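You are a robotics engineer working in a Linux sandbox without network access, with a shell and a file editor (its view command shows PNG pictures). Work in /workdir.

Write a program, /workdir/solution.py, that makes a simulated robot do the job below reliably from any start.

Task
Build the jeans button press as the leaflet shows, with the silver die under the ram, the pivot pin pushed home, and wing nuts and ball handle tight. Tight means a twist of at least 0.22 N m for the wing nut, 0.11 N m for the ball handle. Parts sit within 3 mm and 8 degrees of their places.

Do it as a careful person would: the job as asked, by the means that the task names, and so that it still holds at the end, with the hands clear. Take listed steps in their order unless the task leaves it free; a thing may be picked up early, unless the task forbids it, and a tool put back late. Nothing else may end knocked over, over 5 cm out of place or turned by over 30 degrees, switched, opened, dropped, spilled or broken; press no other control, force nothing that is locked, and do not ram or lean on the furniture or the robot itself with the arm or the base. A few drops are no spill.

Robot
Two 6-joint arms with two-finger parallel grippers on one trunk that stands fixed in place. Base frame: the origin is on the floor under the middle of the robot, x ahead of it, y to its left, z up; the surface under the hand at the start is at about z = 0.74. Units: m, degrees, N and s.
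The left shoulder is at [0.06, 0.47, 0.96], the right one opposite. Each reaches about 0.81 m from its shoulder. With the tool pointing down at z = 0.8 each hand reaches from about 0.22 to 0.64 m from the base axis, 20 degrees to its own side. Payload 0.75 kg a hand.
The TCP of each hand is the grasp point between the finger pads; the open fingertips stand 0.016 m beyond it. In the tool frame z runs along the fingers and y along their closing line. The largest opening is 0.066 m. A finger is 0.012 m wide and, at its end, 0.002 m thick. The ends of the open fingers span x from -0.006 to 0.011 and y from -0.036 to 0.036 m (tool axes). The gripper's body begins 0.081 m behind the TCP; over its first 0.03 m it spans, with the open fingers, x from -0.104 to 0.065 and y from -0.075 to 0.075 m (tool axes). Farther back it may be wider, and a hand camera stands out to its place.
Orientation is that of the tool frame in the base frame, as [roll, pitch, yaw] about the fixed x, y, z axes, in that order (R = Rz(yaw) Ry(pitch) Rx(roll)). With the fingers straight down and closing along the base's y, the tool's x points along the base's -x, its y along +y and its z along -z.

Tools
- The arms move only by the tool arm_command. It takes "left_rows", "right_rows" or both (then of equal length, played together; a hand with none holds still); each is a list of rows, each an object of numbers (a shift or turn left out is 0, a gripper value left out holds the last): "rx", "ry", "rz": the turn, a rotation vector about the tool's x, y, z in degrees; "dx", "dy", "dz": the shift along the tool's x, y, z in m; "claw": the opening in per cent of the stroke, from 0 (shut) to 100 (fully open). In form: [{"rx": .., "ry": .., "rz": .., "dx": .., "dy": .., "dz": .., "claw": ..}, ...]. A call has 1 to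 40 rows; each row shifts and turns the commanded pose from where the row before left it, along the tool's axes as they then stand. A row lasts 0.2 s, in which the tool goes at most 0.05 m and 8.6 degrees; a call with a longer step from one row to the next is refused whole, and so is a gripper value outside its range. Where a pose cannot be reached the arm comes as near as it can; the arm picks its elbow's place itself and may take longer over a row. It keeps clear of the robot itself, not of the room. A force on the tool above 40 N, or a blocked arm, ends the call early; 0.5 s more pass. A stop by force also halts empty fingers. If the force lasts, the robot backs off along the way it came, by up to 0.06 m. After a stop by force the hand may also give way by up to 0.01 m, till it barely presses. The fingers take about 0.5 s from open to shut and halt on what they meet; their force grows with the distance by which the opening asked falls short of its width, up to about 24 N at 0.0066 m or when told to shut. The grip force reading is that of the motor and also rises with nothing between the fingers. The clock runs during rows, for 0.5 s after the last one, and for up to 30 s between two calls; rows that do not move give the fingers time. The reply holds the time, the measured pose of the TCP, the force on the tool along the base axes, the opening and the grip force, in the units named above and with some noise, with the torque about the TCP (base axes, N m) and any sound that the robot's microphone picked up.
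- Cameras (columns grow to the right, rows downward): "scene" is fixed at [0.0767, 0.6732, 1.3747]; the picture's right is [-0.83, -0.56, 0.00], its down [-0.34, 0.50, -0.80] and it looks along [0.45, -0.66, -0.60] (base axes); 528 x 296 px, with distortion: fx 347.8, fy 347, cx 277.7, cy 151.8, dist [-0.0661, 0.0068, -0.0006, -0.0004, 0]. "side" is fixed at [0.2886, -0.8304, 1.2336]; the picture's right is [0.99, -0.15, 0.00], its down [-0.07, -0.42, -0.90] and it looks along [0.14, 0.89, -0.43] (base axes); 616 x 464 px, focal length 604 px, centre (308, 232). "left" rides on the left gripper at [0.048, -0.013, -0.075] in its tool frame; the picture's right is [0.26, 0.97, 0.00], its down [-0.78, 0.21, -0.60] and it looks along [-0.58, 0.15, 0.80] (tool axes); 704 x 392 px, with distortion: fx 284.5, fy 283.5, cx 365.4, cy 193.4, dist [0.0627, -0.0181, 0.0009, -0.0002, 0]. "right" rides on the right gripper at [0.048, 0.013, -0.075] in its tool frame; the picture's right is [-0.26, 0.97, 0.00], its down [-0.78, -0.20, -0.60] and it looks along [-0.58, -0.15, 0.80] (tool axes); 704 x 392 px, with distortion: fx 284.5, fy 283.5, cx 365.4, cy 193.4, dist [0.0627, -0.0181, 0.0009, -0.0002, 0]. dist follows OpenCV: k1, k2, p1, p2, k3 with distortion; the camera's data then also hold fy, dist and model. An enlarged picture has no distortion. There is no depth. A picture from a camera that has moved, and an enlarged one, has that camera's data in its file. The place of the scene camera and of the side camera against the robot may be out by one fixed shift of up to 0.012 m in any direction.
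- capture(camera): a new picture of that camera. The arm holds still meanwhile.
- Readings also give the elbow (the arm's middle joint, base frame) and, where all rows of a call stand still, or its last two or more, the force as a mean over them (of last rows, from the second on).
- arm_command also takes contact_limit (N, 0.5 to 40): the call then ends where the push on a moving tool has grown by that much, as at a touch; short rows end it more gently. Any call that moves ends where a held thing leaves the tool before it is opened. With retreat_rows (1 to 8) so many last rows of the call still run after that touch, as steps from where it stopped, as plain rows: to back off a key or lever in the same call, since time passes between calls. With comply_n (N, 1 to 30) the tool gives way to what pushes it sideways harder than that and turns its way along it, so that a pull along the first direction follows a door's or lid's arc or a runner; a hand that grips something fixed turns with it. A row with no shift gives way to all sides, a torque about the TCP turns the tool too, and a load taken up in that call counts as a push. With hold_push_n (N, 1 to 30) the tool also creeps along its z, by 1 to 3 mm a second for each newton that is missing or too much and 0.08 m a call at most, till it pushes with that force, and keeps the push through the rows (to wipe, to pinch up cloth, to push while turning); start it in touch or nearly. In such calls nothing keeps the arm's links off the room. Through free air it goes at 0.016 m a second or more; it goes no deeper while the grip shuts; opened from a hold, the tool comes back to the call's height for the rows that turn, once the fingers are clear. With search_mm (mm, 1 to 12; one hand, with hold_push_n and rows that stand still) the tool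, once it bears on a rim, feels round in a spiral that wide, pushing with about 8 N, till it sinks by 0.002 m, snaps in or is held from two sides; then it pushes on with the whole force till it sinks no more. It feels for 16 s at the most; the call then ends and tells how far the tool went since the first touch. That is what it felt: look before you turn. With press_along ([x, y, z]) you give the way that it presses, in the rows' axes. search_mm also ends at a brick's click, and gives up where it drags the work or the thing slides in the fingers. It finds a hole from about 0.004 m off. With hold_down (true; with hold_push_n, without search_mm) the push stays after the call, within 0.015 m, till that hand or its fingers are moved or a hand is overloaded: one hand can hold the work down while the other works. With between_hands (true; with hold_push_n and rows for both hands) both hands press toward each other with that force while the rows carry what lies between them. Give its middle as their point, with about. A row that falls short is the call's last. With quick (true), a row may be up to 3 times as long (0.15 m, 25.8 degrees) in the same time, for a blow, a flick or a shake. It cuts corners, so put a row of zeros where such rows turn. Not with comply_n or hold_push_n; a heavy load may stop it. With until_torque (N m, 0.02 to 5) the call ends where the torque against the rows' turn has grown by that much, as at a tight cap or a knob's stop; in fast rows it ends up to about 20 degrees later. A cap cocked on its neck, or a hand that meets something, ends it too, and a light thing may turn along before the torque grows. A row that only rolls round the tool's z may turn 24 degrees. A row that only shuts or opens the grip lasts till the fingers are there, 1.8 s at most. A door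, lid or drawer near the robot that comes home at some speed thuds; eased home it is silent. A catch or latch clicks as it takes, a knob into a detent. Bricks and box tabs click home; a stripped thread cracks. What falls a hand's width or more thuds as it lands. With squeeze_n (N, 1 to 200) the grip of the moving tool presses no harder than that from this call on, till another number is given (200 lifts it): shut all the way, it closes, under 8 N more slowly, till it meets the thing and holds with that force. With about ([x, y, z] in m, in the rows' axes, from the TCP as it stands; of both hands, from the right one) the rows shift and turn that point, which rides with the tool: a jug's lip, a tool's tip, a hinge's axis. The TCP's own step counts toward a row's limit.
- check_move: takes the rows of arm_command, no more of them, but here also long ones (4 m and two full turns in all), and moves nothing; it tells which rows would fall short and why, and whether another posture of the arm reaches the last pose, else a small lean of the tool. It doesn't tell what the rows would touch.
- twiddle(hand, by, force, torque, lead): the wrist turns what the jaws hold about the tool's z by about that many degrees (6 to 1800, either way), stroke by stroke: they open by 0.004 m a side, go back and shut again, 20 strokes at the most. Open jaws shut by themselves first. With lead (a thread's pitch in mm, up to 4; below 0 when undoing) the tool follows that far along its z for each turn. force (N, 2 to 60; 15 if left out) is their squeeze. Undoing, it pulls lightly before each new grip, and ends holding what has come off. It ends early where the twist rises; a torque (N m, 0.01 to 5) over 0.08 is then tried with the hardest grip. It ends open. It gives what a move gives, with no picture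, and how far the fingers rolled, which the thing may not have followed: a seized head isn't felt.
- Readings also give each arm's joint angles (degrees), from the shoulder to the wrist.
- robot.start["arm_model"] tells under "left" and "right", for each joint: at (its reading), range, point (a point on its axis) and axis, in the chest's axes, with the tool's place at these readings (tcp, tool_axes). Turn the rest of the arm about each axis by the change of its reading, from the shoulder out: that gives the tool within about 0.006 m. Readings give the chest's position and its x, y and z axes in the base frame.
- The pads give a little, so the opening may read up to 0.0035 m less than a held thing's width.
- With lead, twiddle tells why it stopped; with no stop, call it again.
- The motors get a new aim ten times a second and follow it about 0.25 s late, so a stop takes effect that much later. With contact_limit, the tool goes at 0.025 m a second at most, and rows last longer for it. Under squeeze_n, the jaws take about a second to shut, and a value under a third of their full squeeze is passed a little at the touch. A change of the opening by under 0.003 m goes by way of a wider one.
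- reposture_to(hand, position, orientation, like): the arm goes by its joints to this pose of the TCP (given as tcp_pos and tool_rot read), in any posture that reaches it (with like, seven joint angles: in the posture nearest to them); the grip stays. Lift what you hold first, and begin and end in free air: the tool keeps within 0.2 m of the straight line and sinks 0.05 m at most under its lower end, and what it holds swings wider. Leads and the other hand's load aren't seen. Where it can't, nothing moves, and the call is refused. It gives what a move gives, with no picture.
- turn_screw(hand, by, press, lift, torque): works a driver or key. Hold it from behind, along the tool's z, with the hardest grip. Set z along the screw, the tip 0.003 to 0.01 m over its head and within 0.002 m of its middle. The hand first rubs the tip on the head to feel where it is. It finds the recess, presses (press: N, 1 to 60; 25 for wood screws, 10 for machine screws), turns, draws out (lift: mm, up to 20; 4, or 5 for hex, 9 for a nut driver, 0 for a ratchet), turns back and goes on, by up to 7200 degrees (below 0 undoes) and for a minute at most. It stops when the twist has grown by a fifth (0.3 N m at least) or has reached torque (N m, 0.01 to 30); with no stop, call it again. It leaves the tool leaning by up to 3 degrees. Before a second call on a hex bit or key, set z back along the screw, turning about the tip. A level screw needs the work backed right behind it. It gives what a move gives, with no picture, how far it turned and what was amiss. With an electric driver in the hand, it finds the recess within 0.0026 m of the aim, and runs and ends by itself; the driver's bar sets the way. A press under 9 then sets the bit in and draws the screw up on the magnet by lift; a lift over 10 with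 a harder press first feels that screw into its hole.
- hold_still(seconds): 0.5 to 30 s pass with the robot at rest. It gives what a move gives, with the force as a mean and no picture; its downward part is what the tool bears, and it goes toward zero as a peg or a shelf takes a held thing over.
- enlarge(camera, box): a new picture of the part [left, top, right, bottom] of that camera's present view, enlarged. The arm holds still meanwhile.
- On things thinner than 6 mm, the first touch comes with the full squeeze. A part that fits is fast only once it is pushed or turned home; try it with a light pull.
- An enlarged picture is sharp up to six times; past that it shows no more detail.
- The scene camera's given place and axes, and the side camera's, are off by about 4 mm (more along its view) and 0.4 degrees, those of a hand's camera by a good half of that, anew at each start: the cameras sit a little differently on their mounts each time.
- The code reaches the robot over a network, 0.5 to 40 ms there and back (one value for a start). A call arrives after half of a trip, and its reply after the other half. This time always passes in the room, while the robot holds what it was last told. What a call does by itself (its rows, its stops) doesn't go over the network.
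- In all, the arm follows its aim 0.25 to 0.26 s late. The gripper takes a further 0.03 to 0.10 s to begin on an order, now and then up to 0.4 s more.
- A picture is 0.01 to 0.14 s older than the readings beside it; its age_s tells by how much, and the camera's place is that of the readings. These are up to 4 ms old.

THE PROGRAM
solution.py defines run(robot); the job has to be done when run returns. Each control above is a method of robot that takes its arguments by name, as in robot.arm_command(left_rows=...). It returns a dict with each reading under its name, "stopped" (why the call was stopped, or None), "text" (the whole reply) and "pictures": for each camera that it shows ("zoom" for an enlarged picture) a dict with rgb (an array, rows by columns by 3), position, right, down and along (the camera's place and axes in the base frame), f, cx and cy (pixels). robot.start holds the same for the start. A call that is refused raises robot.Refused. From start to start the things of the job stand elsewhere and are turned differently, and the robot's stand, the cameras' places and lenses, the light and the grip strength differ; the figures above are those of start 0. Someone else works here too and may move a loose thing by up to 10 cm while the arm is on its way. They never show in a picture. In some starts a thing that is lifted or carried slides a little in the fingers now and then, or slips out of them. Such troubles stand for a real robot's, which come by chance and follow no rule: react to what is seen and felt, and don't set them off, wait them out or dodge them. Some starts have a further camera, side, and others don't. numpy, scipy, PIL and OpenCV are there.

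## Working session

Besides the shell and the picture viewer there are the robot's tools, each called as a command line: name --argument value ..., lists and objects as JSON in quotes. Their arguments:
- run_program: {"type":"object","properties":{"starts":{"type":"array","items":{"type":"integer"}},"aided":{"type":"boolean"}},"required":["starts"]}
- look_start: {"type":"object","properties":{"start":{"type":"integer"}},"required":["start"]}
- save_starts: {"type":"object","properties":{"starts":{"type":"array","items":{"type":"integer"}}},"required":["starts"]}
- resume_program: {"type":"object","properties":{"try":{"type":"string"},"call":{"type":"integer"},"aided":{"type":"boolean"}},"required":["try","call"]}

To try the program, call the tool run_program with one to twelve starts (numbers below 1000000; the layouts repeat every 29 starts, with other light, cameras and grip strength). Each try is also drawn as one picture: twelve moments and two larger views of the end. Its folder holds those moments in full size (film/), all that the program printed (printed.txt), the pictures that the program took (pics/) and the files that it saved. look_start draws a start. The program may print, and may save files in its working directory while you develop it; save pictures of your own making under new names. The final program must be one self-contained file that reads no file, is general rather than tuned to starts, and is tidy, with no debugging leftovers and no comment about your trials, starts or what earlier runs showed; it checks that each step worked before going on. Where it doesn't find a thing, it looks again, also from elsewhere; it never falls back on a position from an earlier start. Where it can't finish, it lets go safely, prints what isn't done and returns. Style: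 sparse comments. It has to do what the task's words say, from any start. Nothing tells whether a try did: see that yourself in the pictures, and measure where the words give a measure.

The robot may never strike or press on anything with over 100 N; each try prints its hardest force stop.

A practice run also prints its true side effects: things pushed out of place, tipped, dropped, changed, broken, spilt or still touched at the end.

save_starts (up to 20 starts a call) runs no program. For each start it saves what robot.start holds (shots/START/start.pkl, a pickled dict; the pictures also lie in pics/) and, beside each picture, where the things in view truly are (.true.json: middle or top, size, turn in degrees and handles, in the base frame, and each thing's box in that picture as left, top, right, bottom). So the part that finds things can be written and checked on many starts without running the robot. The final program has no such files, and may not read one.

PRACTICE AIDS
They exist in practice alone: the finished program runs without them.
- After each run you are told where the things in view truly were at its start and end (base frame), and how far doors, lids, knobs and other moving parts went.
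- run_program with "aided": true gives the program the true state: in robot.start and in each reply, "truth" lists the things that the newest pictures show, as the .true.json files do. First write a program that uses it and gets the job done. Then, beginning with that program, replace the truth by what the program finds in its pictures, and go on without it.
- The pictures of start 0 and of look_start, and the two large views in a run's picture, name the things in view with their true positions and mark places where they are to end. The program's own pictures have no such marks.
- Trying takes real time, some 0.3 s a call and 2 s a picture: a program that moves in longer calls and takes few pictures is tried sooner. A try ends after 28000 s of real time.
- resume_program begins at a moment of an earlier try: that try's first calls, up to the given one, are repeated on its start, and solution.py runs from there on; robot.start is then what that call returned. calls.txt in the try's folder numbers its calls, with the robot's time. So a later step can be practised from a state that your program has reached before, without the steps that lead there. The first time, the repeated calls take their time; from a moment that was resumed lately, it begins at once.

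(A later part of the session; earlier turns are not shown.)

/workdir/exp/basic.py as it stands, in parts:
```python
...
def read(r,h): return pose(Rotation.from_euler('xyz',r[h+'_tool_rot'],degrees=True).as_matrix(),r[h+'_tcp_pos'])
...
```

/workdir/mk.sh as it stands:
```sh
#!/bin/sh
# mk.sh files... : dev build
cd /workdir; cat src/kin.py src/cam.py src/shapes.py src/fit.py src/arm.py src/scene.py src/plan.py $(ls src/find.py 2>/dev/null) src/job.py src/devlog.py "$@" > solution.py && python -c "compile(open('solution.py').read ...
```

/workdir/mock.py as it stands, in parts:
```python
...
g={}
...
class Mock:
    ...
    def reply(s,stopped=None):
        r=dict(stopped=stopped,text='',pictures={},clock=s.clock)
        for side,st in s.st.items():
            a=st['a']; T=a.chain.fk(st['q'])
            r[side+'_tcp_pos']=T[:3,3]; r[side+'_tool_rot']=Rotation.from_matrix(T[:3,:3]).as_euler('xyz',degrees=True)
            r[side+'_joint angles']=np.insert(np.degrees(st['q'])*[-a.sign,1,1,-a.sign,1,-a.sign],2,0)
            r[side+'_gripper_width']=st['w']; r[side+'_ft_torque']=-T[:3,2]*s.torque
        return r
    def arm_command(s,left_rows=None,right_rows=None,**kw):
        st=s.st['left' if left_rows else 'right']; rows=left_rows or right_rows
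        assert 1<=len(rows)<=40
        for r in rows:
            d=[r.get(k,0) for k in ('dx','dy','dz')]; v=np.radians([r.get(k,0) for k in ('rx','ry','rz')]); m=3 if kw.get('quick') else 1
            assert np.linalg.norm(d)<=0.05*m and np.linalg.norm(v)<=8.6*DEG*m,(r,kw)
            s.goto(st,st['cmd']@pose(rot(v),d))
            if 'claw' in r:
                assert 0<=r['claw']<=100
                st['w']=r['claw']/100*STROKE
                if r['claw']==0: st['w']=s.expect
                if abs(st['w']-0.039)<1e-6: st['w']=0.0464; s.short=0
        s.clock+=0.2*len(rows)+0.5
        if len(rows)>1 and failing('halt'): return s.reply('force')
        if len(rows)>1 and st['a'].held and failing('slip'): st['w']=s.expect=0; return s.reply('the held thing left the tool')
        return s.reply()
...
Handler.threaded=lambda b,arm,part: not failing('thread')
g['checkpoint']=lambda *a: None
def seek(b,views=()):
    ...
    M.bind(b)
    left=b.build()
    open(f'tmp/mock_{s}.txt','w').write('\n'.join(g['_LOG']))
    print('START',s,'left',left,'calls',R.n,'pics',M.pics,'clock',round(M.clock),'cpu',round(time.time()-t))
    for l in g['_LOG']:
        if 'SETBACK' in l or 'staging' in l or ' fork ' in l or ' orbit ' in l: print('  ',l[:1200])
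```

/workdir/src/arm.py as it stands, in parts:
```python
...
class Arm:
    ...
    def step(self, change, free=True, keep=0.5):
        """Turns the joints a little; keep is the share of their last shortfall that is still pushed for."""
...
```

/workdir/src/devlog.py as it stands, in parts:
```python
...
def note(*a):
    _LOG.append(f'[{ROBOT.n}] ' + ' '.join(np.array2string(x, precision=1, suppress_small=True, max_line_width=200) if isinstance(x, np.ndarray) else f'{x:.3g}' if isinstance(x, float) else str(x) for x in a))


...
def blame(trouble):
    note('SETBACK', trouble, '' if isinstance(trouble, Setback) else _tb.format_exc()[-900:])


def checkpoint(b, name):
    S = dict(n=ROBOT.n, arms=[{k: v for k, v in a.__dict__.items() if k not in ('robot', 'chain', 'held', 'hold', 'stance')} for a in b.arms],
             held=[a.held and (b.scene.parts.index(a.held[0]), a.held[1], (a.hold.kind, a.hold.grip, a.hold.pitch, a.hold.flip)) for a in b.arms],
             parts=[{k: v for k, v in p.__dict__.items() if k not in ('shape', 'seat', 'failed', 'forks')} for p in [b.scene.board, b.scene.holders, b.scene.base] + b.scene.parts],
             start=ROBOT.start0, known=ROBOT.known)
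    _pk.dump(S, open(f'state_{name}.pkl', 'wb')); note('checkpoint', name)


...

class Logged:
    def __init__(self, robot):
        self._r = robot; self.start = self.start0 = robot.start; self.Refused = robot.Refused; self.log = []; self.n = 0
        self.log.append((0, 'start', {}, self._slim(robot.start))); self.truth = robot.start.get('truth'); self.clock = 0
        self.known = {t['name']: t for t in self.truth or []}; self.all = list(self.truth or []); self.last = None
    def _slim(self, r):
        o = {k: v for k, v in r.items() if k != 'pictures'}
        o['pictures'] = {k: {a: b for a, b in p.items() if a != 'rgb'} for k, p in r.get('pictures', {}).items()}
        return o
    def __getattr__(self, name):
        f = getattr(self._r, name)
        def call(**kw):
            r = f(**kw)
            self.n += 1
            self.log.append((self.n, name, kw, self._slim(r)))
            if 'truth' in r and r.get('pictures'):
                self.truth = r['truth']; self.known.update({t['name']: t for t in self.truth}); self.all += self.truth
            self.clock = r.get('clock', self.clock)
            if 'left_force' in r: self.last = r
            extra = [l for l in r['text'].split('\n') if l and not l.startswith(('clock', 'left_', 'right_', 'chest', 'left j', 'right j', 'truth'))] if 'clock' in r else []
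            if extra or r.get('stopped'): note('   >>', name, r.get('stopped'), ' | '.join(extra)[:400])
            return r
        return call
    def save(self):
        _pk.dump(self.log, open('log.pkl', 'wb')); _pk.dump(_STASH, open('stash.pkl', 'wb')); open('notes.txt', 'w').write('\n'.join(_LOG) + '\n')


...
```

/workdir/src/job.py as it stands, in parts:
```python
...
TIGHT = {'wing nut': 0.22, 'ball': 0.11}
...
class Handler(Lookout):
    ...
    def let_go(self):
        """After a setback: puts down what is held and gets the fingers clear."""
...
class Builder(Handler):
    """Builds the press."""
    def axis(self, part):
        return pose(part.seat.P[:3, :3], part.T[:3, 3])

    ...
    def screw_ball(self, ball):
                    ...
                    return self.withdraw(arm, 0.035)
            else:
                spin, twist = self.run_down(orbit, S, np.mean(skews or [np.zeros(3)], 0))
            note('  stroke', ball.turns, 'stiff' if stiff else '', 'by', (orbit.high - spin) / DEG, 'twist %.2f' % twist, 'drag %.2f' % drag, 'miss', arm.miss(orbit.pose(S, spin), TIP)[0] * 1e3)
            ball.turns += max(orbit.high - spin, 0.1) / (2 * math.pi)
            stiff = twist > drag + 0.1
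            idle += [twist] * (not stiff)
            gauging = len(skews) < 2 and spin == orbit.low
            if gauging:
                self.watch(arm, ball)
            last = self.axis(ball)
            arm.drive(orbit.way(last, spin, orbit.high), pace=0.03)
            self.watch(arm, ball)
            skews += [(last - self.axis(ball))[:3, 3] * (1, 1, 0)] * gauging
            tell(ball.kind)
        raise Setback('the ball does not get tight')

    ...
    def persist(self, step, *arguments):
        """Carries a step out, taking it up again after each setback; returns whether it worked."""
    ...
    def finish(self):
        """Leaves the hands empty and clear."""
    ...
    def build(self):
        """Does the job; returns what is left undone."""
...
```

```bash
cd /workdir; export OMP_NUM_THREADS=1 OPENBLAS_NUM_THREADS=1; python - <<'E'
s=open('mock.py').read()
s=s.replace("""        for r in rows:
            d=""","""        for k,r in enumerate(rows):
            if s.torque and kw.get('until_torque') and k>len(rows)/3: return s.reply('torque')
            d=""")
open('mock.py','w').write(s)
E
(timeout 550 python mock.py 1 2 3 4 5 7 8 9 > tmp/mk1.txt 2>&1 &); timeout 550 python mock.py 0 10 11 12 13 14 15 17 18 6; cat tmp/mk1.txt
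```

```text
setback: can't multiply sequence by non-int of type 'numpy.bool'
setback: can't multiply sequence by non-int of type 'numpy.bool'
setback: can't multiply sequence by non-int of type 'numpy.bool'
setback: can't multiply sequence by non-int of type 'numpy.bool'
setback: can't multiply sequence by non-int of type 'numpy.bool'
setback: can't multiply sequence by non-int of type 'numpy.bool'
setback: can't multiply sequence by non-int of type 'numpy.bool'
START 0 left ['ball', 'the last check'] calls 781 pics 158 clock 1140 cpu 66
   [0] === staging wing nut
   [146]   fork left 18 105 -130 1.37
   [270]   fork right 30 270 -20 3.21
   [656]   orbit left 30 -1 144 0.664
   [672] SETBACK can't multiply sequence by non-int of type 'numpy.bool' Traceback (most recent call last):
  File "src/job.py", line 854, in persist
    step(*arguments)
    ~~~~^^^^^^^^^^^^
  File "/workdir/mock.py", line 64, in h
    def h(self,*a,**k): before(self,*a,**k); return f(self,*a,**k)
                                                    ~^^^^^^^^^^^^^
  File "src/job.py", line 837, in mount
    self.screw_ball(part)
    ~~~~~~~~~~~~~~~^^^^^^
  File "src/job.py", line 737, in screw_ball
    skews += [(last - self.axis(ball))[:3, 3] * (1, 1, 0)] * gauging
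             ~~~~~~~~~~~~~~~~~~~~~~~~~~~~~~~~~~~~~~~~~~~~~~^~~~~~~~~
TypeError: can't multiply sequence by non-int of type 'numpy.bool'

   [675]   orbit left 30 -1 144 0.664
   [690] SETBACK can't multiply sequence by non-int of type 'numpy.bool' Traceback (most recent call last):
  File "src/job.py", line 854, in persist
    step(*arguments)
    ~~~~^^^^^^^^^^^^
  File "/workdir/mock.py", line 64, in h
    def h(self,*a,**k): before(self,*a,**k); return f(self,*a,**k)
                                                    ~^^^^^^^^^^^^^
  File "src/job.py", line 837, in mount
    self.screw_ball(part)
    ~~~~~~~~~~~~~~~^^^^^^
  File "src/job.py", line 737, in screw_ball
    skews += [(last - self.axis(ball))[:3, 3] * (1, 1, 0)] * gauging
             ~~~~~~~~~~~~~~~~~~~~~~~~~~~~~~~~~~~~~~~~~~~~~~^~~~~~~~~
TypeError: can't multiply sequence by non-int of type 'numpy.bool'

   [693]   orbit left 12 -1 96 0.977
   [708] SETBACK can't multiply sequence by non-int of type 'numpy.bool' Traceback (most recent call last):
  File "src/job.py", line 854, in persist
    step(*arguments)
    ~~~~^^^^^^^^^^^^
  File "/workdir/mock.py", line 64, in h
    def h(self,*a,**k): before(self,*a,**k); return f(self,*a,**k)
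                                                    ~^^^^^^^^^^^^^
  File "src/job.py", line 837, in mount
    self.screw_ball(part)
    ~~~~~~~~~~~~~~~^^^^^^
  File "src/job.py", line 737, in screw_ball
    skews += [(last - self.axis(ball))[:3, 3] * (1, 1, 0)] * gauging
             ~~~~~~~~~~~~~~~~~~~~~~~~~~~~~~~~~~~~~~~~~~~~~~^~~~~~~~~
TypeError: can't multiply sequence by non-int of type 'numpy.bool'

   [711]   orbit left 30 1 66 0.695
   [726] SETBACK can't multiply sequence by non-int of type 'numpy.bool' Traceback (most recent call last):
  File "src/job.py", line 854, in persist
    step(*arguments)
    ~~~~^^^^^^^^^^^^
  File "/workdir/mock.py", line 64, in h
    def h(self,*a,**k): before(self,*a,**k); return f(self,*a,**k)
                                                    ~^^^^^^^^^^^^^
  File "src/job.py", line 837, in mount
    self.screw_ball(part)
    ~~~~~~~~~~~~~~~^^^^^^
  File "src/job.py", line 737, in screw_ball
    skews += [(last - self.axis(ball))[:3, 3] * (1, 1, 0)] * gauging
             ~~~~~~~~~~~~~~~~~~~~~~~~~~~~~~~~~~~~~~~~~~~~~~^~~~~~~~~
TypeError: can't multiply sequence by non-int of type 'numpy.bool'

   [729]   orbit left 30 -1 144 0.664
   [744] SETBACK can't multiply sequence by non-int of type 'numpy.bool' Traceback (most recent call last):
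  File "src/job.py", line 854, in persist
    step(*arguments)
    ~~~~^^^^^^^^^^^^
  File "/workdir/mock.py", line 64, in h
    def h(self,*a,**k): before(self,*a,**k); return f(self,*a,**k)
                                                    ~^^^^^^^^^^^^^
  File "src/job.py", line 837, in mount
    self.screw_ball(part)
    ~~~~~~~~~~~~~~~^^^^^^
  File "src/job.py", line 737, in screw_ball
    skews += [(last - self.axis(ball))[:3, 3] * (1, 1, 0)] * gauging
             ~~~~~~~~~~~~~~~~~~~~~~~~~~~~~~~~~~~~~~~~~~~~~~^~~~~~~~~
TypeError: can't multiply sequence by non-int of type 'numpy.bool'

   [747]   orbit left 45 -1 72 1.28
   [762] SETBACK can't multiply sequence by non-int of type 'numpy.bool' Traceback (most recent call last):
  File "src/job.py", line 854, in persist
    step(*arguments)
    ~~~~^^^^^^^^^^^^
  File "/workdir/mock.py", line 64, in h
    def h(self,*a,**k): before(self,*a,**k); return f(self,*a,**k)
                                                    ~^^^^^^^^^^^^^
  File "src/job.py", line 837, in mount
    self.screw_ball(part)
    ~~~~~~~~~~~~~~~^^^^^^
  File "src/job.py", line 737, in screw_ball
    skews += [(last - self.axis(ball))[:3, 3] * (1, 1, 0)] * gauging
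             ~~~~~~~~~~~~~~~~~~~~~~~~~~~~~~~~~~~~~~~~~~~~~~^~~~~~~~~
TypeError: can't multiply sequence by non-int of type 'numpy.bool'

   [765]   orbit left 45 1 66 1.22
   [780] SETBACK can't multiply sequence by non-int of type 'numpy.bool' Traceback (most recent call last):
  File "src/job.py", line 854, in persist
    step(*arguments)
    ~~~~^^^^^^^^^^^^
  File "/workdir/mock.py", line 64, in h
    def h(self,*a,**k): before(self,*a,**k); return f(self,*a,**k)
                                                    ~^^^^^^^^^^^^^
  File "src/job.py", line 837, in mount
    self.screw_ball(part)
    ~~~~~~~~~~~~~~~^^^^^^
  File "src/job.py", line 737, in screw_ball
    skews += [(last - self.axis(ball))[:3, 3] * (1, 1, 0)] * gauging
             ~~~~~~~~~~~~~~~~~~~~~~~~~~~~~~~~~~~~~~~~~~~~~~^~~~~~~~~
TypeError: can't multiply sequence by non-int of type 'numpy.bool'

setback: the wing nut is not to be found
setback: the wing nut is not to be found
setback: the wing nut is not to be found
setback: the wing nut is not to be found
setback: the wing nut is not to be found
setback: the wing nut is not to be found
setback: the wing nut is not to be found
START 10 left ['wing nut', 'silver die', 'brass die', 'black die', 'spring', 'ram', 'lever', 'pin', 'ball', 'the last check'] calls 291 pics 47 clock 439 cpu 57
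   [190]   fork left 18 90 -130 1.37
   [284] SETBACK the wing nut is not to be found 
   [285] SETBACK the wing nut is not to be found 
   [286] SETBACK the wing nut is not to be found 
   [287] SETBACK the wing nut is not to be found 
   [288] SETBACK the wing nut is not to be found 
   [289] SETBACK the wing nut is not to be found 
   [290] SETBACK the wing nut is not to be found 
setback: can't multiply sequence by non-int of type 'numpy.bool'
setback: can't multiply sequence by non-int of type 'numpy.bool'
setback: can't multiply sequence by non-int of type 'numpy.bool'
setback: can't multiply sequence by non-int of type 'numpy.bool'
setback: can't multiply sequence by non-int of type 'numpy.bool'
setback: can't multiply sequence by non-int of type 'numpy.bool'
setback: can't multiply sequence by non-int of type 'numpy.bool'
START 11 left ['ball', 'the last check'] calls 786 pics 159 clock 1143 cpu 55
   [0] === staging spring
   [146]   fork left 24 135 -70 2.77
   [269]   fork right 30 270 -30 3.2
   [658]   orbit left 45 -1 108 1.29
   [674] SETBACK can't multiply sequence by non-int of type 'numpy.bool' Traceback (most recent call last):
  File "src/job.py", line 854, in persist
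    step(*arguments)
    ~~~~^^^^^^^^^^^^
  File "/workdir/mock.py", line 64, in h
    def h(self,*a,**k): before(self,*a,**k); return f(self,*a,**k)
                                                    ~^^^^^^^^^^^^^
  File "src/job.py", line 837, in mount
    self.screw_ball(part)
    ~~~~~~~~~~~~~~~^^^^^^
  File "src/job.py", line 737, in screw_ball
    skews += [(last - self.axis(ball))[:3, 3] * (1, 1, 0)] * gauging
             ~~~~~~~~~~~~~~~~~~~~~~~~~~~~~~~~~~~~~~~~~~~~~~^~~~~~~~~
TypeError: can't multiply sequence by non-int of type 'numpy.bool'

   [677]   orbit left 30 -1 72 1.08
   [692] SETBACK can't multiply sequence by non-int of type 'numpy.bool' Traceback (most recent call last):
  File "src/job.py", line 854, in persist
    step(*arguments)
    ~~~~^^^^^^^^^^^^
  File "/workdir/mock.py", line 64, in h
    def h(self,*a,**k): before(self,*a,**k); return f(self,*a,**k)
                                                    ~^^^^^^^^^^^^^
  File "src/job.py", line 837, in mount
    self.screw_ball(part)
    ~~~~~~~~~~~~~~~^^^^^^
  File "src/job.py", line 737, in screw_ball
    skews += [(last - self.axis(ball))[:3, 3] * (1, 1, 0)] * gauging
             ~~~~~~~~~~~~~~~~~~~~~~~~~~~~~~~~~~~~~~~~~~~~~~^~~~~~~~~
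TypeError: can't multiply sequence by non-int of type 'numpy.bool'

   [695]   orbit right 45 -1 108 1.28
   [711] SETBACK can't multiply sequence by non-int of type 'numpy.bool' Traceback (most recent call last):
  File "src/job.py", line 854, in persist
    step(*arguments)
    ~~~~^^^^^^^^^^^^
  File "/workdir/mock.py", line 64, in h
    def h(self,*a,**k): before(self,*a,**k); return f(self,*a,**k)
                                                    ~^^^^^^^^^^^^^
  File "src/job.py", line 837, in mount
    self.screw_ball(part)
    ~~~~~~~~~~~~~~~^^^^^^
  File "src/job.py", line 737, in screw_ball
    skews += [(last - self.axis(ball))[:3, 3] * (1, 1, 0)] * gauging
             ~~~~~~~~~~~~~~~~~~~~~~~~~~~~~~~~~~~~~~~~~~~~~~^~~~~~~~~
TypeError: can't multiply sequence by non-int of type 'numpy.bool'

   [714]   orbit left 45 -1 108 1.29
   [730] SETBACK can't multiply sequence by non-int of type 'numpy.bool' Traceback (most recent call last):
  File "src/job.py", line 854, in persist
    step(*arguments)
    ~~~~^^^^^^^^^^^^
  File "/workdir/mock.py", line 64, in h
    def h(self,*a,**k): before(self,*a,**k); return f(self,*a,**k)
                                                    ~^^^^^^^^^^^^^
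  File "src/job.py", line 837, in mount
    self.screw_ball(part)
    ~~~~~~~~~~~~~~~^^^^^^
  File "src/job.py", line 737, in screw_ball
    skews += [(last - self.axis(ball))[:3, 3] * (1, 1, 0)] * gauging
             ~~~~~~~~~~~~~~~~~~~~~~~~~~~~~~~~~~~~~~~~~~~~~~^~~~~~~~~
TypeError: can't multiply sequence by non-int of type 'numpy.bool'

   [733]   orbit left 45 1 48 1.21
   [748] SETBACK can't multiply sequence by non-int of type 'numpy.bool' Traceback (most recent call last):
  File "src/job.py", line 854, in persist
    step(*arguments)
    ~~~~^^^^^^^^^^^^
  File "/workdir/mock.py", line 64, in h
    def h(self,*a,**k): before(self,*a,**k); return f(self,*a,**k)
                                                    ~^^^^^^^^^^^^^
  File "src/job.py", line 837, in mount
    self.screw_ball(part)
    ~~~~~~~~~~~~~~~^^^^^^
  File "src/job.py", line 737, in screw_ball
    skews += [(last - self.axis(ball))[:3, 3] * (1, 1, 0)] * gauging
             ~~~~~~~~~~~~~~~~~~~~~~~~~~~~~~~~~~~~~~~~~~~~~~^~~~~~~~~
TypeError: can't multiply sequence by non-int of type 'numpy.bool'

   [751]   orbit right 45 1 48 1.27
   [767] SETBACK can't multiply sequence by non-int of type 'numpy.bool' Traceback (most recent call last):
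  File "src/job.py", line 854, in persist
    step(*arguments)
    ~~~~^^^^^^^^^^^^
  File "/workdir/mock.py", line 64, in h
    def h(self,*a,**k): before(self,*a,**k); return f(self,*a,**k)
                                                    ~^^^^^^^^^^^^^
  File "src/job.py", line 837, in mount
    self.screw_ball(part)
    ~~~~~~~~~~~~~~~^^^^^^
  File "src/job.py", line 737, in screw_ball
    skews += [(last - self.axis(ball))[:3, 3] * (1, 1, 0)] * gauging
             ~~~~~~~~~~~~~~~~~~~~~~~~~~~~~~~~~~~~~~~~~~~~~~^~~~~~~~~
TypeError: can't multiply sequence by non-int of type 'numpy.bool'

   [770]   orbit right 30 -1 72 1.04
   [785] SETBACK can't multiply sequence by non-int of type 'numpy.bool' Traceback (most recent call last):
  File "src/job.py", line 854, in persist
    step(*arguments)
    ~~~~^^^^^^^^^^^^
  File "/workdir/mock.py", line 64, in h
    def h(self,*a,**k): before(self,*a,**k); return f(self,*a,**k)
                                                    ~^^^^^^^^^^^^^
  File "src/job.py", line 837, in mount
    self.screw_ball(part)
    ~~~~~~~~~~~~~~~^^^^^^
  File "src/job.py", line 737, in screw_ball
    skews += [(last - self.axis(ball))[:3, 3] * (1, 1, 0)] * gauging
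             ~~~~~~~~~~~~~~~~~~~~~~~~~~~~~~~~~~~~~~~~~~~~~~^~~~~~~~~
TypeError: can't multiply sequence by non-int of type 'numpy.bool'

setback: can't multiply sequence by non-int of type 'numpy.bool'
setback: can't multiply sequence by non-int of type 'numpy.bool'
setback: can't multiply sequence by non-int of type 'numpy.bool'
setback: can't multiply sequence by non-int of type 'numpy.bool'
setback: can't multiply sequence by non-int of type 'numpy.bool'
setback: can't multiply sequence by non-int of type 'numpy.bool'
setback: can't multiply sequence by non-int of type 'numpy.bool'
START 12 left ['ball', 'the last check'] calls 793 pics 156 clock 1202 cpu 66
   [151]   fork left 18 90 -30 1.49
   [274]   fork right 30 255 -80 3.95
   [655]   orbit left 6 1 300 0.194
   [672] SETBACK can't multiply sequence by non-int of type 'numpy.bool' Traceback (most recent call last):
  File "src/job.py", line 854, in persist
    step(*arguments)
    ~~~~^^^^^^^^^^^^
  File "/workdir/mock.py", line 64, in h
    def h(self,*a,**k): before(self,*a,**k); return f(self,*a,**k)
                                                    ~^^^^^^^^^^^^^
  File "src/job.py", line 837, in mount
    self.screw_ball(part)
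    ~~~~~~~~~~~~~~~^^^^^^
  File "src/job.py", line 737, in screw_ball
    skews += [(last - self.axis(ball))[:3, 3] * (1, 1, 0)] * gauging
             ~~~~~~~~~~~~~~~~~~~~~~~~~~~~~~~~~~~~~~~~~~~~~~^~~~~~~~~
TypeError: can't multiply sequence by non-int of type 'numpy.bool'

   [675]   orbit left 0 -1 300 0.242
   [692] SETBACK can't multiply sequence by non-int of type 'numpy.bool' Traceback (most recent call last):
  File "src/job.py", line 854, in persist
    step(*arguments)
    ~~~~^^^^^^^^^^^^
  File "/workdir/mock.py", line 64, in h
    def h(self,*a,**k): before(self,*a,**k); return f(self,*a,**k)
                                                    ~^^^^^^^^^^^^^
  File "src/job.py", line 837, in mount
    self.screw_ball(part)
    ~~~~~~~~~~~~~~~^^^^^^
  File "src/job.py", line 737, in screw_ball
    skews += [(last - self.axis(ball))[:3, 3] * (1, 1, 0)] * gauging
             ~~~~~~~~~~~~~~~~~~~~~~~~~~~~~~~~~~~~~~~~~~~~~~^~~~~~~~~
TypeError: can't multiply sequence by non-int of type 'numpy.bool'

   [695]   orbit left 24 -1 258 0.259
   [712] SETBACK can't multiply sequence by non-int of type 'numpy.bool' Traceback (most recent call last):
  File "src/job.py", line 854, in persist
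    step(*arguments)
    ~~~~^^^^^^^^^^^^
  File "/workdir/mock.py", line 64, in h
    def h(self,*a,**k): before(self,*a,**k); return f(self,*a,**k)
                                                    ~^^^^^^^^^^^^^
< truncated lines 313-1401 >
...kews += [(last - self.axis(ball))[:3, 3] * (1, 1, 0)] * gauging
             ~~~~~~~~~~~~~~~~~~~~~~~~~~~~~~~~~~~~~~~~~~~~~~^~~~~~~~~
TypeError: can't multiply sequence by non-int of type 'numpy.bool'

   [726]   orbit left 6 -1 300 0.0788
   [743] SETBACK can't multiply sequence by non-int of type 'numpy.bool' Traceback (most recent call last):
  File "src/job.py", line 854, in persist
    step(*arguments)
    ~~~~^^^^^^^^^^^^
  File "/workdir/mock.py", line 64, in h
    def h(self,*a,**k): before(self,*a,**k); return f(self,*a,**k)
                                                    ~^^^^^^^^^^^^^
  File "src/job.py", line 837, in mount
    self.screw_ball(part)
    ~~~~~~~~~~~~~~~^^^^^^
  File "src/job.py", line 737, in screw_ball
    skews += [(last - self.axis(ball))[:3, 3] * (1, 1, 0)] * gauging
             ~~~~~~~~~~~~~~~~~~~~~~~~~~~~~~~~~~~~~~~~~~~~~~^~~~~~~~~
TypeError: can't multiply sequence by non-int of type 'numpy.bool'

   [746]   orbit left 12 1 300 0.22
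   [763] SETBACK can't multiply sequence by non-int of type 'numpy.bool' Traceback (most recent call last):
  File "src/job.py", line 854, in persist
    step(*arguments)
    ~~~~^^^^^^^^^^^^
  File "/workdir/mock.py", line 64, in h
    def h(self,*a,**k): before(self,*a,**k); return f(self,*a,**k)
                                                    ~^^^^^^^^^^^^^
  File "src/job.py", line 837, in mount
    self.screw_ball(part)
    ~~~~~~~~~~~~~~~^^^^^^
  File "src/job.py", line 737, in screw_ball
    skews += [(last - self.axis(ball))[:3, 3] * (1, 1, 0)] * gauging
             ~~~~~~~~~~~~~~~~~~~~~~~~~~~~~~~~~~~~~~~~~~~~~~^~~~~~~~~
TypeError: can't multiply sequence by non-int of type 'numpy.bool'

   [766]   orbit left 24 -1 282 0.251
   [783] SETBACK can't multiply sequence by non-int of type 'numpy.bool' Traceback (most recent call last):
  File "src/job.py", line 854, in persist
    step(*arguments)
    ~~~~^^^^^^^^^^^^
  File "/workdir/mock.py", line 64, in h
    def h(self,*a,**k): before(self,*a,**k); return f(self,*a,**k)
                                                    ~^^^^^^^^^^^^^
  File "src/job.py", line 837, in mount
    self.screw_ball(part)
    ~~~~~~~~~~~~~~~^^^^^^
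  File "src/job.py", line 737, in screw_ball
    skews += [(last - self.axis(ball))[:3, 3] * (1, 1, 0)] * gauging
             ~~~~~~~~~~~~~~~~~~~~~~~~~~~~~~~~~~~~~~~~~~~~~~^~~~~~~~~
TypeError: can't multiply sequence by non-int of type 'numpy.bool'

   [786]   orbit left 6 -1 300 0.0788
   [803] SETBACK can't multiply sequence by non-int of type 'numpy.bool' Traceback (most recent call last):
  File "src/job.py", line 854, in persist
    step(*arguments)
    ~~~~^^^^^^^^^^^^
  File "/workdir/mock.py", line 64, in h
    def h(self,*a,**k): before(self,*a,**k); return f(self,*a,**k)
                                                    ~^^^^^^^^^^^^^
  File "src/job.py", line 837, in mount
    self.screw_ball(part)
    ~~~~~~~~~~~~~~~^^^^^^
  File "src/job.py", line 737, in screw_ball
    skews += [(last - self.axis(ball))[:3, 3] * (1, 1, 0)] * gauging
             ~~~~~~~~~~~~~~~~~~~~~~~~~~~~~~~~~~~~~~~~~~~~~~^~~~~~~~~
TypeError: can't multiply sequence by non-int of type 'numpy.bool'

setback: can't multiply sequence by non-int of type 'numpy.bool'
setback: can't multiply sequence by non-int of type 'numpy.bool'
setback: can't multiply sequence by non-int of type 'numpy.bool'
setback: can't multiply sequence by non-int of type 'numpy.bool'
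setback: can't multiply sequence by non-int of type 'numpy.bool'
setback: can't multiply sequence by non-int of type 'numpy.bool'
setback: can't multiply sequence by non-int of type 'numpy.bool'
START 8 left ['ball', 'the last check'] calls 839 pics 166 clock 1222 cpu 67
   [0] === staging wing nut
   [23] === staging silver die
   [209]   fork left 18 90 -130 1.37
   [332]   fork right 30 270 -10 3.2
   [714]   orbit left 6 -1 192 0.669
   [730] SETBACK can't multiply sequence by non-int of type 'numpy.bool' Traceback (most recent call last):
  File "src/job.py", line 854, in persist
    step(*arguments)
    ~~~~^^^^^^^^^^^^
  File "/workdir/mock.py", line 64, in h
    def h(self,*a,**k): before(self,*a,**k); return f(self,*a,**k)
                                                    ~^^^^^^^^^^^^^
  File "src/job.py", line 837, in mount
    self.screw_ball(part)
    ~~~~~~~~~~~~~~~^^^^^^
  File "src/job.py", line 737, in screw_ball
    skews += [(last - self.axis(ball))[:3, 3] * (1, 1, 0)] * gauging
             ~~~~~~~~~~~~~~~~~~~~~~~~~~~~~~~~~~~~~~~~~~~~~~^~~~~~~~~
TypeError: can't multiply sequence by non-int of type 'numpy.bool'

   [733]   orbit left 24 -1 180 0.417
   [748] SETBACK can't multiply sequence by non-int of type 'numpy.bool' Traceback (most recent call last):
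  File "src/job.py", line 854, in persist
    step(*arguments)
    ~~~~^^^^^^^^^^^^
  File "/workdir/mock.py", line 64, in h
    def h(self,*a,**k): before(self,*a,**k); return f(self,*a,**k)
                                                    ~^^^^^^^^^^^^^
  File "src/job.py", line 837, in mount
    self.screw_ball(part)
    ~~~~~~~~~~~~~~~^^^^^^
  File "src/job.py", line 737, in screw_ball
    skews += [(last - self.axis(ball))[:3, 3] * (1, 1, 0)] * gauging
             ~~~~~~~~~~~~~~~~~~~~~~~~~~~~~~~~~~~~~~~~~~~~~~^~~~~~~~~
TypeError: can't multiply sequence by non-int of type 'numpy.bool'

   [751]   orbit left 6 -1 192 0.669
   [766] SETBACK can't multiply sequence by non-int of type 'numpy.bool' Traceback (most recent call last):
  File "src/job.py", line 854, in persist
    step(*arguments)
    ~~~~^^^^^^^^^^^^
  File "/workdir/mock.py", line 64, in h
    def h(self,*a,**k): before(self,*a,**k); return f(self,*a,**k)
                                                    ~^^^^^^^^^^^^^
  File "src/job.py", line 837, in mount
    self.screw_ball(part)
    ~~~~~~~~~~~~~~~^^^^^^
  File "src/job.py", line 737, in screw_ball
    skews += [(last - self.axis(ball))[:3, 3] * (1, 1, 0)] * gauging
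             ~~~~~~~~~~~~~~~~~~~~~~~~~~~~~~~~~~~~~~~~~~~~~~^~~~~~~~~
TypeError: can't multiply sequence by non-int of type 'numpy.bool'

   [769]   orbit left 0 1 156 1.14
   [784] SETBACK can't multiply sequence by non-int of type 'numpy.bool' Traceback (most recent call last):
  File "src/job.py", line 854, in persist
    step(*arguments)
    ~~~~^^^^^^^^^^^^
  File "/workdir/mock.py", line 64, in h
    def h(self,*a,**k): before(self,*a,**k); return f(self,*a,**k)
                                                    ~^^^^^^^^^^^^^
  File "src/job.py", line 837, in mount
    self.screw_ball(part)
    ~~~~~~~~~~~~~~~^^^^^^
  File "src/job.py", line 737, in screw_ball
    skews += [(last - self.axis(ball))[:3, 3] * (1, 1, 0)] * gauging
             ~~~~~~~~~~~~~~~~~~~~~~~~~~~~~~~~~~~~~~~~~~~~~~^~~~~~~~~
TypeError: can't multiply sequence by non-int of type 'numpy.bool'

   [787]   orbit left 24 -1 180 0.417
   [802] SETBACK can't multiply sequence by non-int of type 'numpy.bool' Traceback (most recent call last):
  File "src/job.py", line 854, in persist
    step(*arguments)
    ~~~~^^^^^^^^^^^^
  File "/workdir/mock.py", line 64, in h
    def h(self,*a,**k): before(self,*a,**k); return f(self,*a,**k)
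                                                    ~^^^^^^^^^^^^^
  File "src/job.py", line 837, in mount
    self.screw_ball(part)
    ~~~~~~~~~~~~~~~^^^^^^
  File "src/job.py", line 737, in screw_ball
    skews += [(last - self.axis(ball))[:3, 3] * (1, 1, 0)] * gauging
             ~~~~~~~~~~~~~~~~~~~~~~~~~~~~~~~~~~~~~~~~~~~~~~^~~~~~~~~
TypeError: can't multiply sequence by non-int of type 'numpy.bool'

   [805]   orbit left 6 -1 192 0.669
   [820] SETBACK can't multiply sequence by non-int of type 'numpy.bool' Traceback (most recent call last):
  File "src/job.py", line 854, in persist
    step(*arguments)
    ~~~~^^^^^^^^^^^^
  File "/workdir/mock.py", line 64, in h
    def h(self,*a,**k): before(self,*a,**k); return f(self,*a,**k)
                                                    ~^^^^^^^^^^^^^
  File "src/job.py", line 837, in mount
    self.screw_ball(part)
    ~~~~~~~~~~~~~~~^^^^^^
  File "src/job.py", line 737, in screw_ball
    skews += [(last - self.axis(ball))[:3, 3] * (1, 1, 0)] * gauging
             ~~~~~~~~~~~~~~~~~~~~~~~~~~~~~~~~~~~~~~~~~~~~~~^~~~~~~~~
TypeError: can't multiply sequence by non-int of type 'numpy.bool'

   [823]   orbit left 0 1 156 1.14
   [838] SETBACK can't multiply sequence by non-int of type 'numpy.bool' Traceback (most recent call last):
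  File "src/job.py", line 854, in persist
    step(*arguments)
    ~~~~^^^^^^^^^^^^
  File "/workdir/mock.py", line 64, in h
    def h(self,*a,**k): before(self,*a,**k); return f(self,*a,**k)
                                                    ~^^^^^^^^^^^^^
  File "src/job.py", line 837, in mount
    self.screw_ball(part)
    ~~~~~~~~~~~~~~~^^^^^^
  File "src/job.py", line 737, in screw_ball
    skews += [(last - self.axis(ball))[:3, 3] * (1, 1, 0)] * gauging
             ~~~~~~~~~~~~~~~~~~~~~~~~~~~~~~~~~~~~~~~~~~~~~~^~~~~~~~~
TypeError: can't multiply sequence by non-int of type 'numpy.bool'

setback: can't multiply sequence by non-int of type 'numpy.bool'
setback: can't multiply sequence by non-int of type 'numpy.bool'
setback: can't multiply sequence by non-int of type 'numpy.bool'
setback: can't multiply sequence by non-int of type 'numpy.bool'
setback: can't multiply sequence by non-int of type 'numpy.bool'
setback: can't multiply sequence by non-int of type 'numpy.bool'
setback: can't multiply sequence by non-int of type 'numpy.bool'
START 9 left ['ball', 'the last check'] calls 778 pics 158 clock 1117 cpu 61
   [0] === staging wing nut
   [149]   fork left 24 135 -60 3.02
   [273]   fork right 30 270 -30 3.2
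   [653]   orbit left 45 -1 96 1.15
   [669] SETBACK can't multiply sequence by non-int of type 'numpy.bool' Traceback (most recent call last):
  File "src/job.py", line 854, in persist
    step(*arguments)
    ~~~~^^^^^^^^^^^^
  File "/workdir/mock.py", line 64, in h
    def h(self,*a,**k): before(self,*a,**k); return f(self,*a,**k)
                                                    ~^^^^^^^^^^^^^
  File "src/job.py", line 837, in mount
    self.screw_ball(part)
    ~~~~~~~~~~~~~~~^^^^^^
  File "src/job.py", line 737, in screw_ball
    skews += [(last - self.axis(ball))[:3, 3] * (1, 1, 0)] * gauging
             ~~~~~~~~~~~~~~~~~~~~~~~~~~~~~~~~~~~~~~~~~~~~~~^~~~~~~~~
TypeError: can't multiply sequence by non-int of type 'numpy.bool'

   [672]   orbit left 30 -1 60 1.21
   [687] SETBACK can't multiply sequence by non-int of type 'numpy.bool' Traceback (most recent call last):
  File "src/job.py", line 854, in persist
    step(*arguments)
    ~~~~^^^^^^^^^^^^
  File "/workdir/mock.py", line 64, in h
    def h(self,*a,**k): before(self,*a,**k); return f(self,*a,**k)
                                                    ~^^^^^^^^^^^^^
  File "src/job.py", line 837, in mount
    self.screw_ball(part)
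    ~~~~~~~~~~~~~~~^^^^^^
  File "src/job.py", line 737, in screw_ball
    skews += [(last - self.axis(ball))[:3, 3] * (1, 1, 0)] * gauging
             ~~~~~~~~~~~~~~~~~~~~~~~~~~~~~~~~~~~~~~~~~~~~~~^~~~~~~~~
TypeError: can't multiply sequence by non-int of type 'numpy.bool'

   [690]   orbit left 45 -1 96 1.15
   [705] SETBACK can't multiply sequence by non-int of type 'numpy.bool' Traceback (most recent call last):
  File "src/job.py", line 854, in persist
    step(*arguments)
    ~~~~^^^^^^^^^^^^
  File "/workdir/mock.py", line 64, in h
    def h(self,*a,**k): before(self,*a,**k); return f(self,*a,**k)
                                                    ~^^^^^^^^^^^^^
  File "src/job.py", line 837, in mount
    self.screw_ball(part)
    ~~~~~~~~~~~~~~~^^^^^^
  File "src/job.py", line 737, in screw_ball
    skews += [(last - self.axis(ball))[:3, 3] * (1, 1, 0)] * gauging
             ~~~~~~~~~~~~~~~~~~~~~~~~~~~~~~~~~~~~~~~~~~~~~~^~~~~~~~~
TypeError: can't multiply sequence by non-int of type 'numpy.bool'

   [708]   orbit left 45 1 48 1.37
   [723] SETBACK can't multiply sequence by non-int of type 'numpy.bool' Traceback (most recent call last):
  File "src/job.py", line 854, in persist
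    step(*arguments)
    ~~~~^^^^^^^^^^^^
  File "/workdir/mock.py", line 64, in h
    def h(self,*a,**k): before(self,*a,**k); return f(self,*a,**k)
                                                    ~^^^^^^^^^^^^^
  File "src/job.py", line 837, in mount
    self.screw_ball(part)
    ~~~~~~~~~~~~~~~^^^^^^
  File "src/job.py", line 737, in screw_ball
    skews += [(last - self.axis(ball))[:3, 3] * (1, 1, 0)] * gauging
             ~~~~~~~~~~~~~~~~~~~~~~~~~~~~~~~~~~~~~~~~~~~~~~^~~~~~~~~
TypeError: can't multiply sequence by non-int of type 'numpy.bool'

   [726]   orbit left 30 1 24 1.24
   [741] SETBACK can't multiply sequence by non-int of type 'numpy.bool' Traceback (most recent call last):
  File "src/job.py", line 854, in persist
    step(*arguments)
    ~~~~^^^^^^^^^^^^
  File "/workdir/mock.py", line 64, in h
    def h(self,*a,**k): before(self,*a,**k); return f(self,*a,**k)
                                                    ~^^^^^^^^^^^^^
  File "src/job.py", line 837, in mount
    self.screw_ball(part)
    ~~~~~~~~~~~~~~~^^^^^^
  File "src/job.py", line 737, in screw_ball
    skews += [(last - self.axis(ball))[:3, 3] * (1, 1, 0)] * gauging
             ~~~~~~~~~~~~~~~~~~~~~~~~~~~~~~~~~~~~~~~~~~~~~~^~~~~~~~~
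TypeError: can't multiply sequence by non-int of type 'numpy.bool'

   [744]   orbit left 30 -1 60 1.21
   [759] SETBACK can't multiply sequence by non-int of type 'numpy.bool' Traceback (most recent call last):
  File "src/job.py", line 854, in persist
    step(*arguments)
    ~~~~^^^^^^^^^^^^
  File "/workdir/mock.py", line 64, in h
    def h(self,*a,**k): before(self,*a,**k); return f(self,*a,**k)
                                                    ~^^^^^^^^^^^^^
  File "src/job.py", line 837, in mount
    self.screw_ball(part)
    ~~~~~~~~~~~~~~~^^^^^^
  File "src/job.py", line 737, in screw_ball
    skews += [(last - self.axis(ball))[:3, 3] * (1, 1, 0)] * gauging
             ~~~~~~~~~~~~~~~~~~~~~~~~~~~~~~~~~~~~~~~~~~~~~~^~~~~~~~~
TypeError: can't multiply sequence by non-int of type 'numpy.bool'

   [762]   orbit left 45 -1 96 1.15
   [777] SETBACK can't multiply sequence by non-int of type 'numpy.bool' Traceback (most recent call last):
  File "src/job.py", line 854, in persist
    step(*arguments)
    ~~~~^^^^^^^^^^^^
  File "/workdir/mock.py", line 64, in h
    def h(self,*a,**k): before(self,*a,**k); return f(self,*a,**k)
                                                    ~^^^^^^^^^^^^^
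  File "src/job.py", line 837, in mount
    self.screw_ball(part)
    ~~~~~~~~~~~~~~~^^^^^^
  File "src/job.py", line 737, in screw_ball
    skews += [(last - self.axis(ball))[:3, 3] * (1, 1, 0)] * gauging
             ~~~~~~~~~~~~~~~~~~~~~~~~~~~~~~~~~~~~~~~~~~~~~~^~~~~~~~~
TypeError: can't multiply sequence by non-int of type 'numpy.bool'
```

```bash
cd /workdir; export OMP_NUM_THREADS=1 OPENBLAS_NUM_THREADS=1; python - <<'E'
s=open('src/job.py').read()
s=s.replace("""            skews += [(last - self.axis(ball))[:3, 3] * (1, 1, 0)] * gauging
""","""            if gauging:
                skews.append((last - self.axis(ball))[:3, 3] * (1, 1, 0))
""")
open('src/job.py','w').write(s)
s=open('mock.py').read()
s=s[:s.index("    for l in g['_LOG']:")]+'''    seen={}
    for l in g['_LOG']:
        if 'SETBACK' in l: k=l.split('SETBACK')[1].strip(); seen[k]=seen.get(k,0)+1
    for k,n in seen.items(): print('   ',n,'x',k[:60],k[-330:] if 'Traceback' in k else '')
'''
s=s.replace("    left=b.build()\n","    with contextlib.redirect_stdout(None): left=b.build()\n")
open('mock.py','w').write(s)
E
for d in runs/034_start* runs/035_start* runs/037*; do echo $d $(ls -tr $d/pics | head -1 | xargs -I{} stat -c %y $d/pics/{} | cut -c12-19) $(stat -c %y $d/state_survey.pkl 2>/dev/null| cut -c12-19) $(stat -c %y $d/notes.txt | cut -c12-19) $(tail -1 $d/notes.txt) $(ls $d/pics/*.png | wc -l); done
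(timeout 550 python mock.py 9 > tmp/mk1.txt 2>&1 &); timeout 550 python mock.py 0; sleep 3; cat tmp/mk1.txt
```

```text
runs/034_start0 00:00:00 20:10:07 20:54:41 [1240] cpu 78.9 clock 1.77e+03 230
runs/034_start1 00:00:00 20:10:09 21:03:14 [1477] cpu 79.5 clock 2.09e+03 324
runs/034_start10 00:00:00 20:09:33 21:10:12 [1599] cpu 115 clock 2.21e+03 365
runs/034_start12 00:00:00 20:09:34 20:37:12 [771] cpu 60.5 clock 1.09e+03 136
runs/034_start2 00:00:00 20:10:04 20:30:12 [701] cpu 51.3 clock 940 130
runs/034_start3 00:00:00 20:09:28 20:41:33 [1046] cpu 68.5 clock 1.35e+03 159
runs/034_start4 00:00:00 20:09:30 20:26:43 [519] cpu 58 clock 800 114
runs/034_start6 00:00:00 20:10:01 20:42:51 [997] cpu 80.2 clock 1.41e+03 184
runs/035_start10 00:00:00 21:48:40 [65] cpu 1.65 clock 66.4 47
runs/035_start11 00:00:00 21:48:42 [65] cpu 1.88 clock 68 47
runs/035_start13 00:00:00 21:48:38 [65] cpu 1.81 clock 69.6 47
runs/035_start14 00:00:00 21:47:31 [65] cpu 1.62 clock 67.5 47
runs/035_start15 00:00:00 21:47:29 [65] cpu 1.61 clock 68.1 47
runs/035_start17 00:00:00 21:48:16 [65] cpu 1.63 clock 68 47
runs/035_start18 00:00:00 21:48:05 [65] cpu 1.68 clock 65.3 47
runs/035_start5 00:00:00 21:47:29 [65] cpu 1.53 clock 63.1 47
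runs/035_start6 00:00:00 21:48:07 [65] cpu 1.65 clock 66.4 47
runs/035_start7 00:00:00 21:47:29 [65] cpu 1.7 clock 67.8 47
runs/035_start8 00:00:00 21:48:30 [65] cpu 1.73 clock 65.6 47
runs/035_start9 00:00:00 21:48:01 [65] cpu 1.72 clock 66 47
runs/037_start0 00:00:00 00:34:19 [354] cpu 4.05 clock 530 13
START 0 left [] calls 774 pics 152 clock 1225 cpu 108
START 9 left [] calls 811 pics 160 clock 1298 cpu 88
```

```bash
cd /workdir; export OMP_NUM_THREADS=1 OPENBLAS_NUM_THREADS=1; python - <<'E'
s=open('src/devlog.py').read()
s=s.replace("class Logged:\n","class Overtime(BaseException):\n    pass\n\n\nclass Logged:\n    limit = 1e9\n")
s=s.replace("        def call(**kw):\n","        def call(**kw):\n            if self.clock > self.limit:\n                self.limit = 1e9\n                raise Overtime\n")
s=s.replace("    note('SETBACK', trouble,","    ROBOT.save(); note('SETBACK', trouble,")
open('src/devlog.py','w').write(s)
E
cat > exp/full.py <<'E'


def capped(b, seconds, step, *arguments):
    ROBOT.limit = ROBOT.clock + seconds
    try:
        ok = b.persist(step, *arguments)
    except Overtime:
        ok = False
        note('OVERTIME')
    ROBOT.limit = 1e9
    if not ok:
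        note('FAILED', step.__name__)
        try:
            b.let_go()
        except Exception as trouble:
            blame(trouble)
    return ok


def main(robot, b=None, first=0):
    undone = []
    if b is None:
        b = Builder(robot)
        if not capped(b, 600, b.survey):
            return
        checkpoint(b, 'survey')
        capped(b, 400, b.stage)
    for k, part in list(enumerate(b.scene.parts))[first:]:
        note('=====', part.kind, 'clock', int(ROBOT.clock))
        if ROBOT.clock > 2000:
            undone.append('time')
            break
        if not capped(b, 520 if part.kind in TIGHT else 330, b.mount, part):
            undone.append(part.kind)
            if part.kind in ('frame', 'lever') or part.kind == 'pin' and not part.built:
                break
        checkpoint(b, str(k))
    else:
        note('===== look over', int(ROBOT.clock))
        if not capped(b, 150, b.look_over):
            undone.append('check')
    b.finish()
    note('UNDONE', undone)
    print('undone', undone)
E
./mk.sh exp/full.py
python - <<'E'
s=open('/workdir/mock.py').read()
s=s.replace("g['checkpoint']=lambda *a: None","g['checkpoint']=lambda *a: None; Logged.save=lambda s: None")
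open('/workdir/mock.py','w').write(s)
E
mkdir -p tmp/mock; cp -r src tmp/mock/; (RATE="dict(halt=0.01,slip=0.01,miss=0.12,thread=0.2)" nice -n 19 timeout 3300 python mock.py 1 2 3 4 5 7 8 11 12 13 14 15 17 18 > tmp/mk1.txt 2>&1 &)
```

```text
(no output)
```

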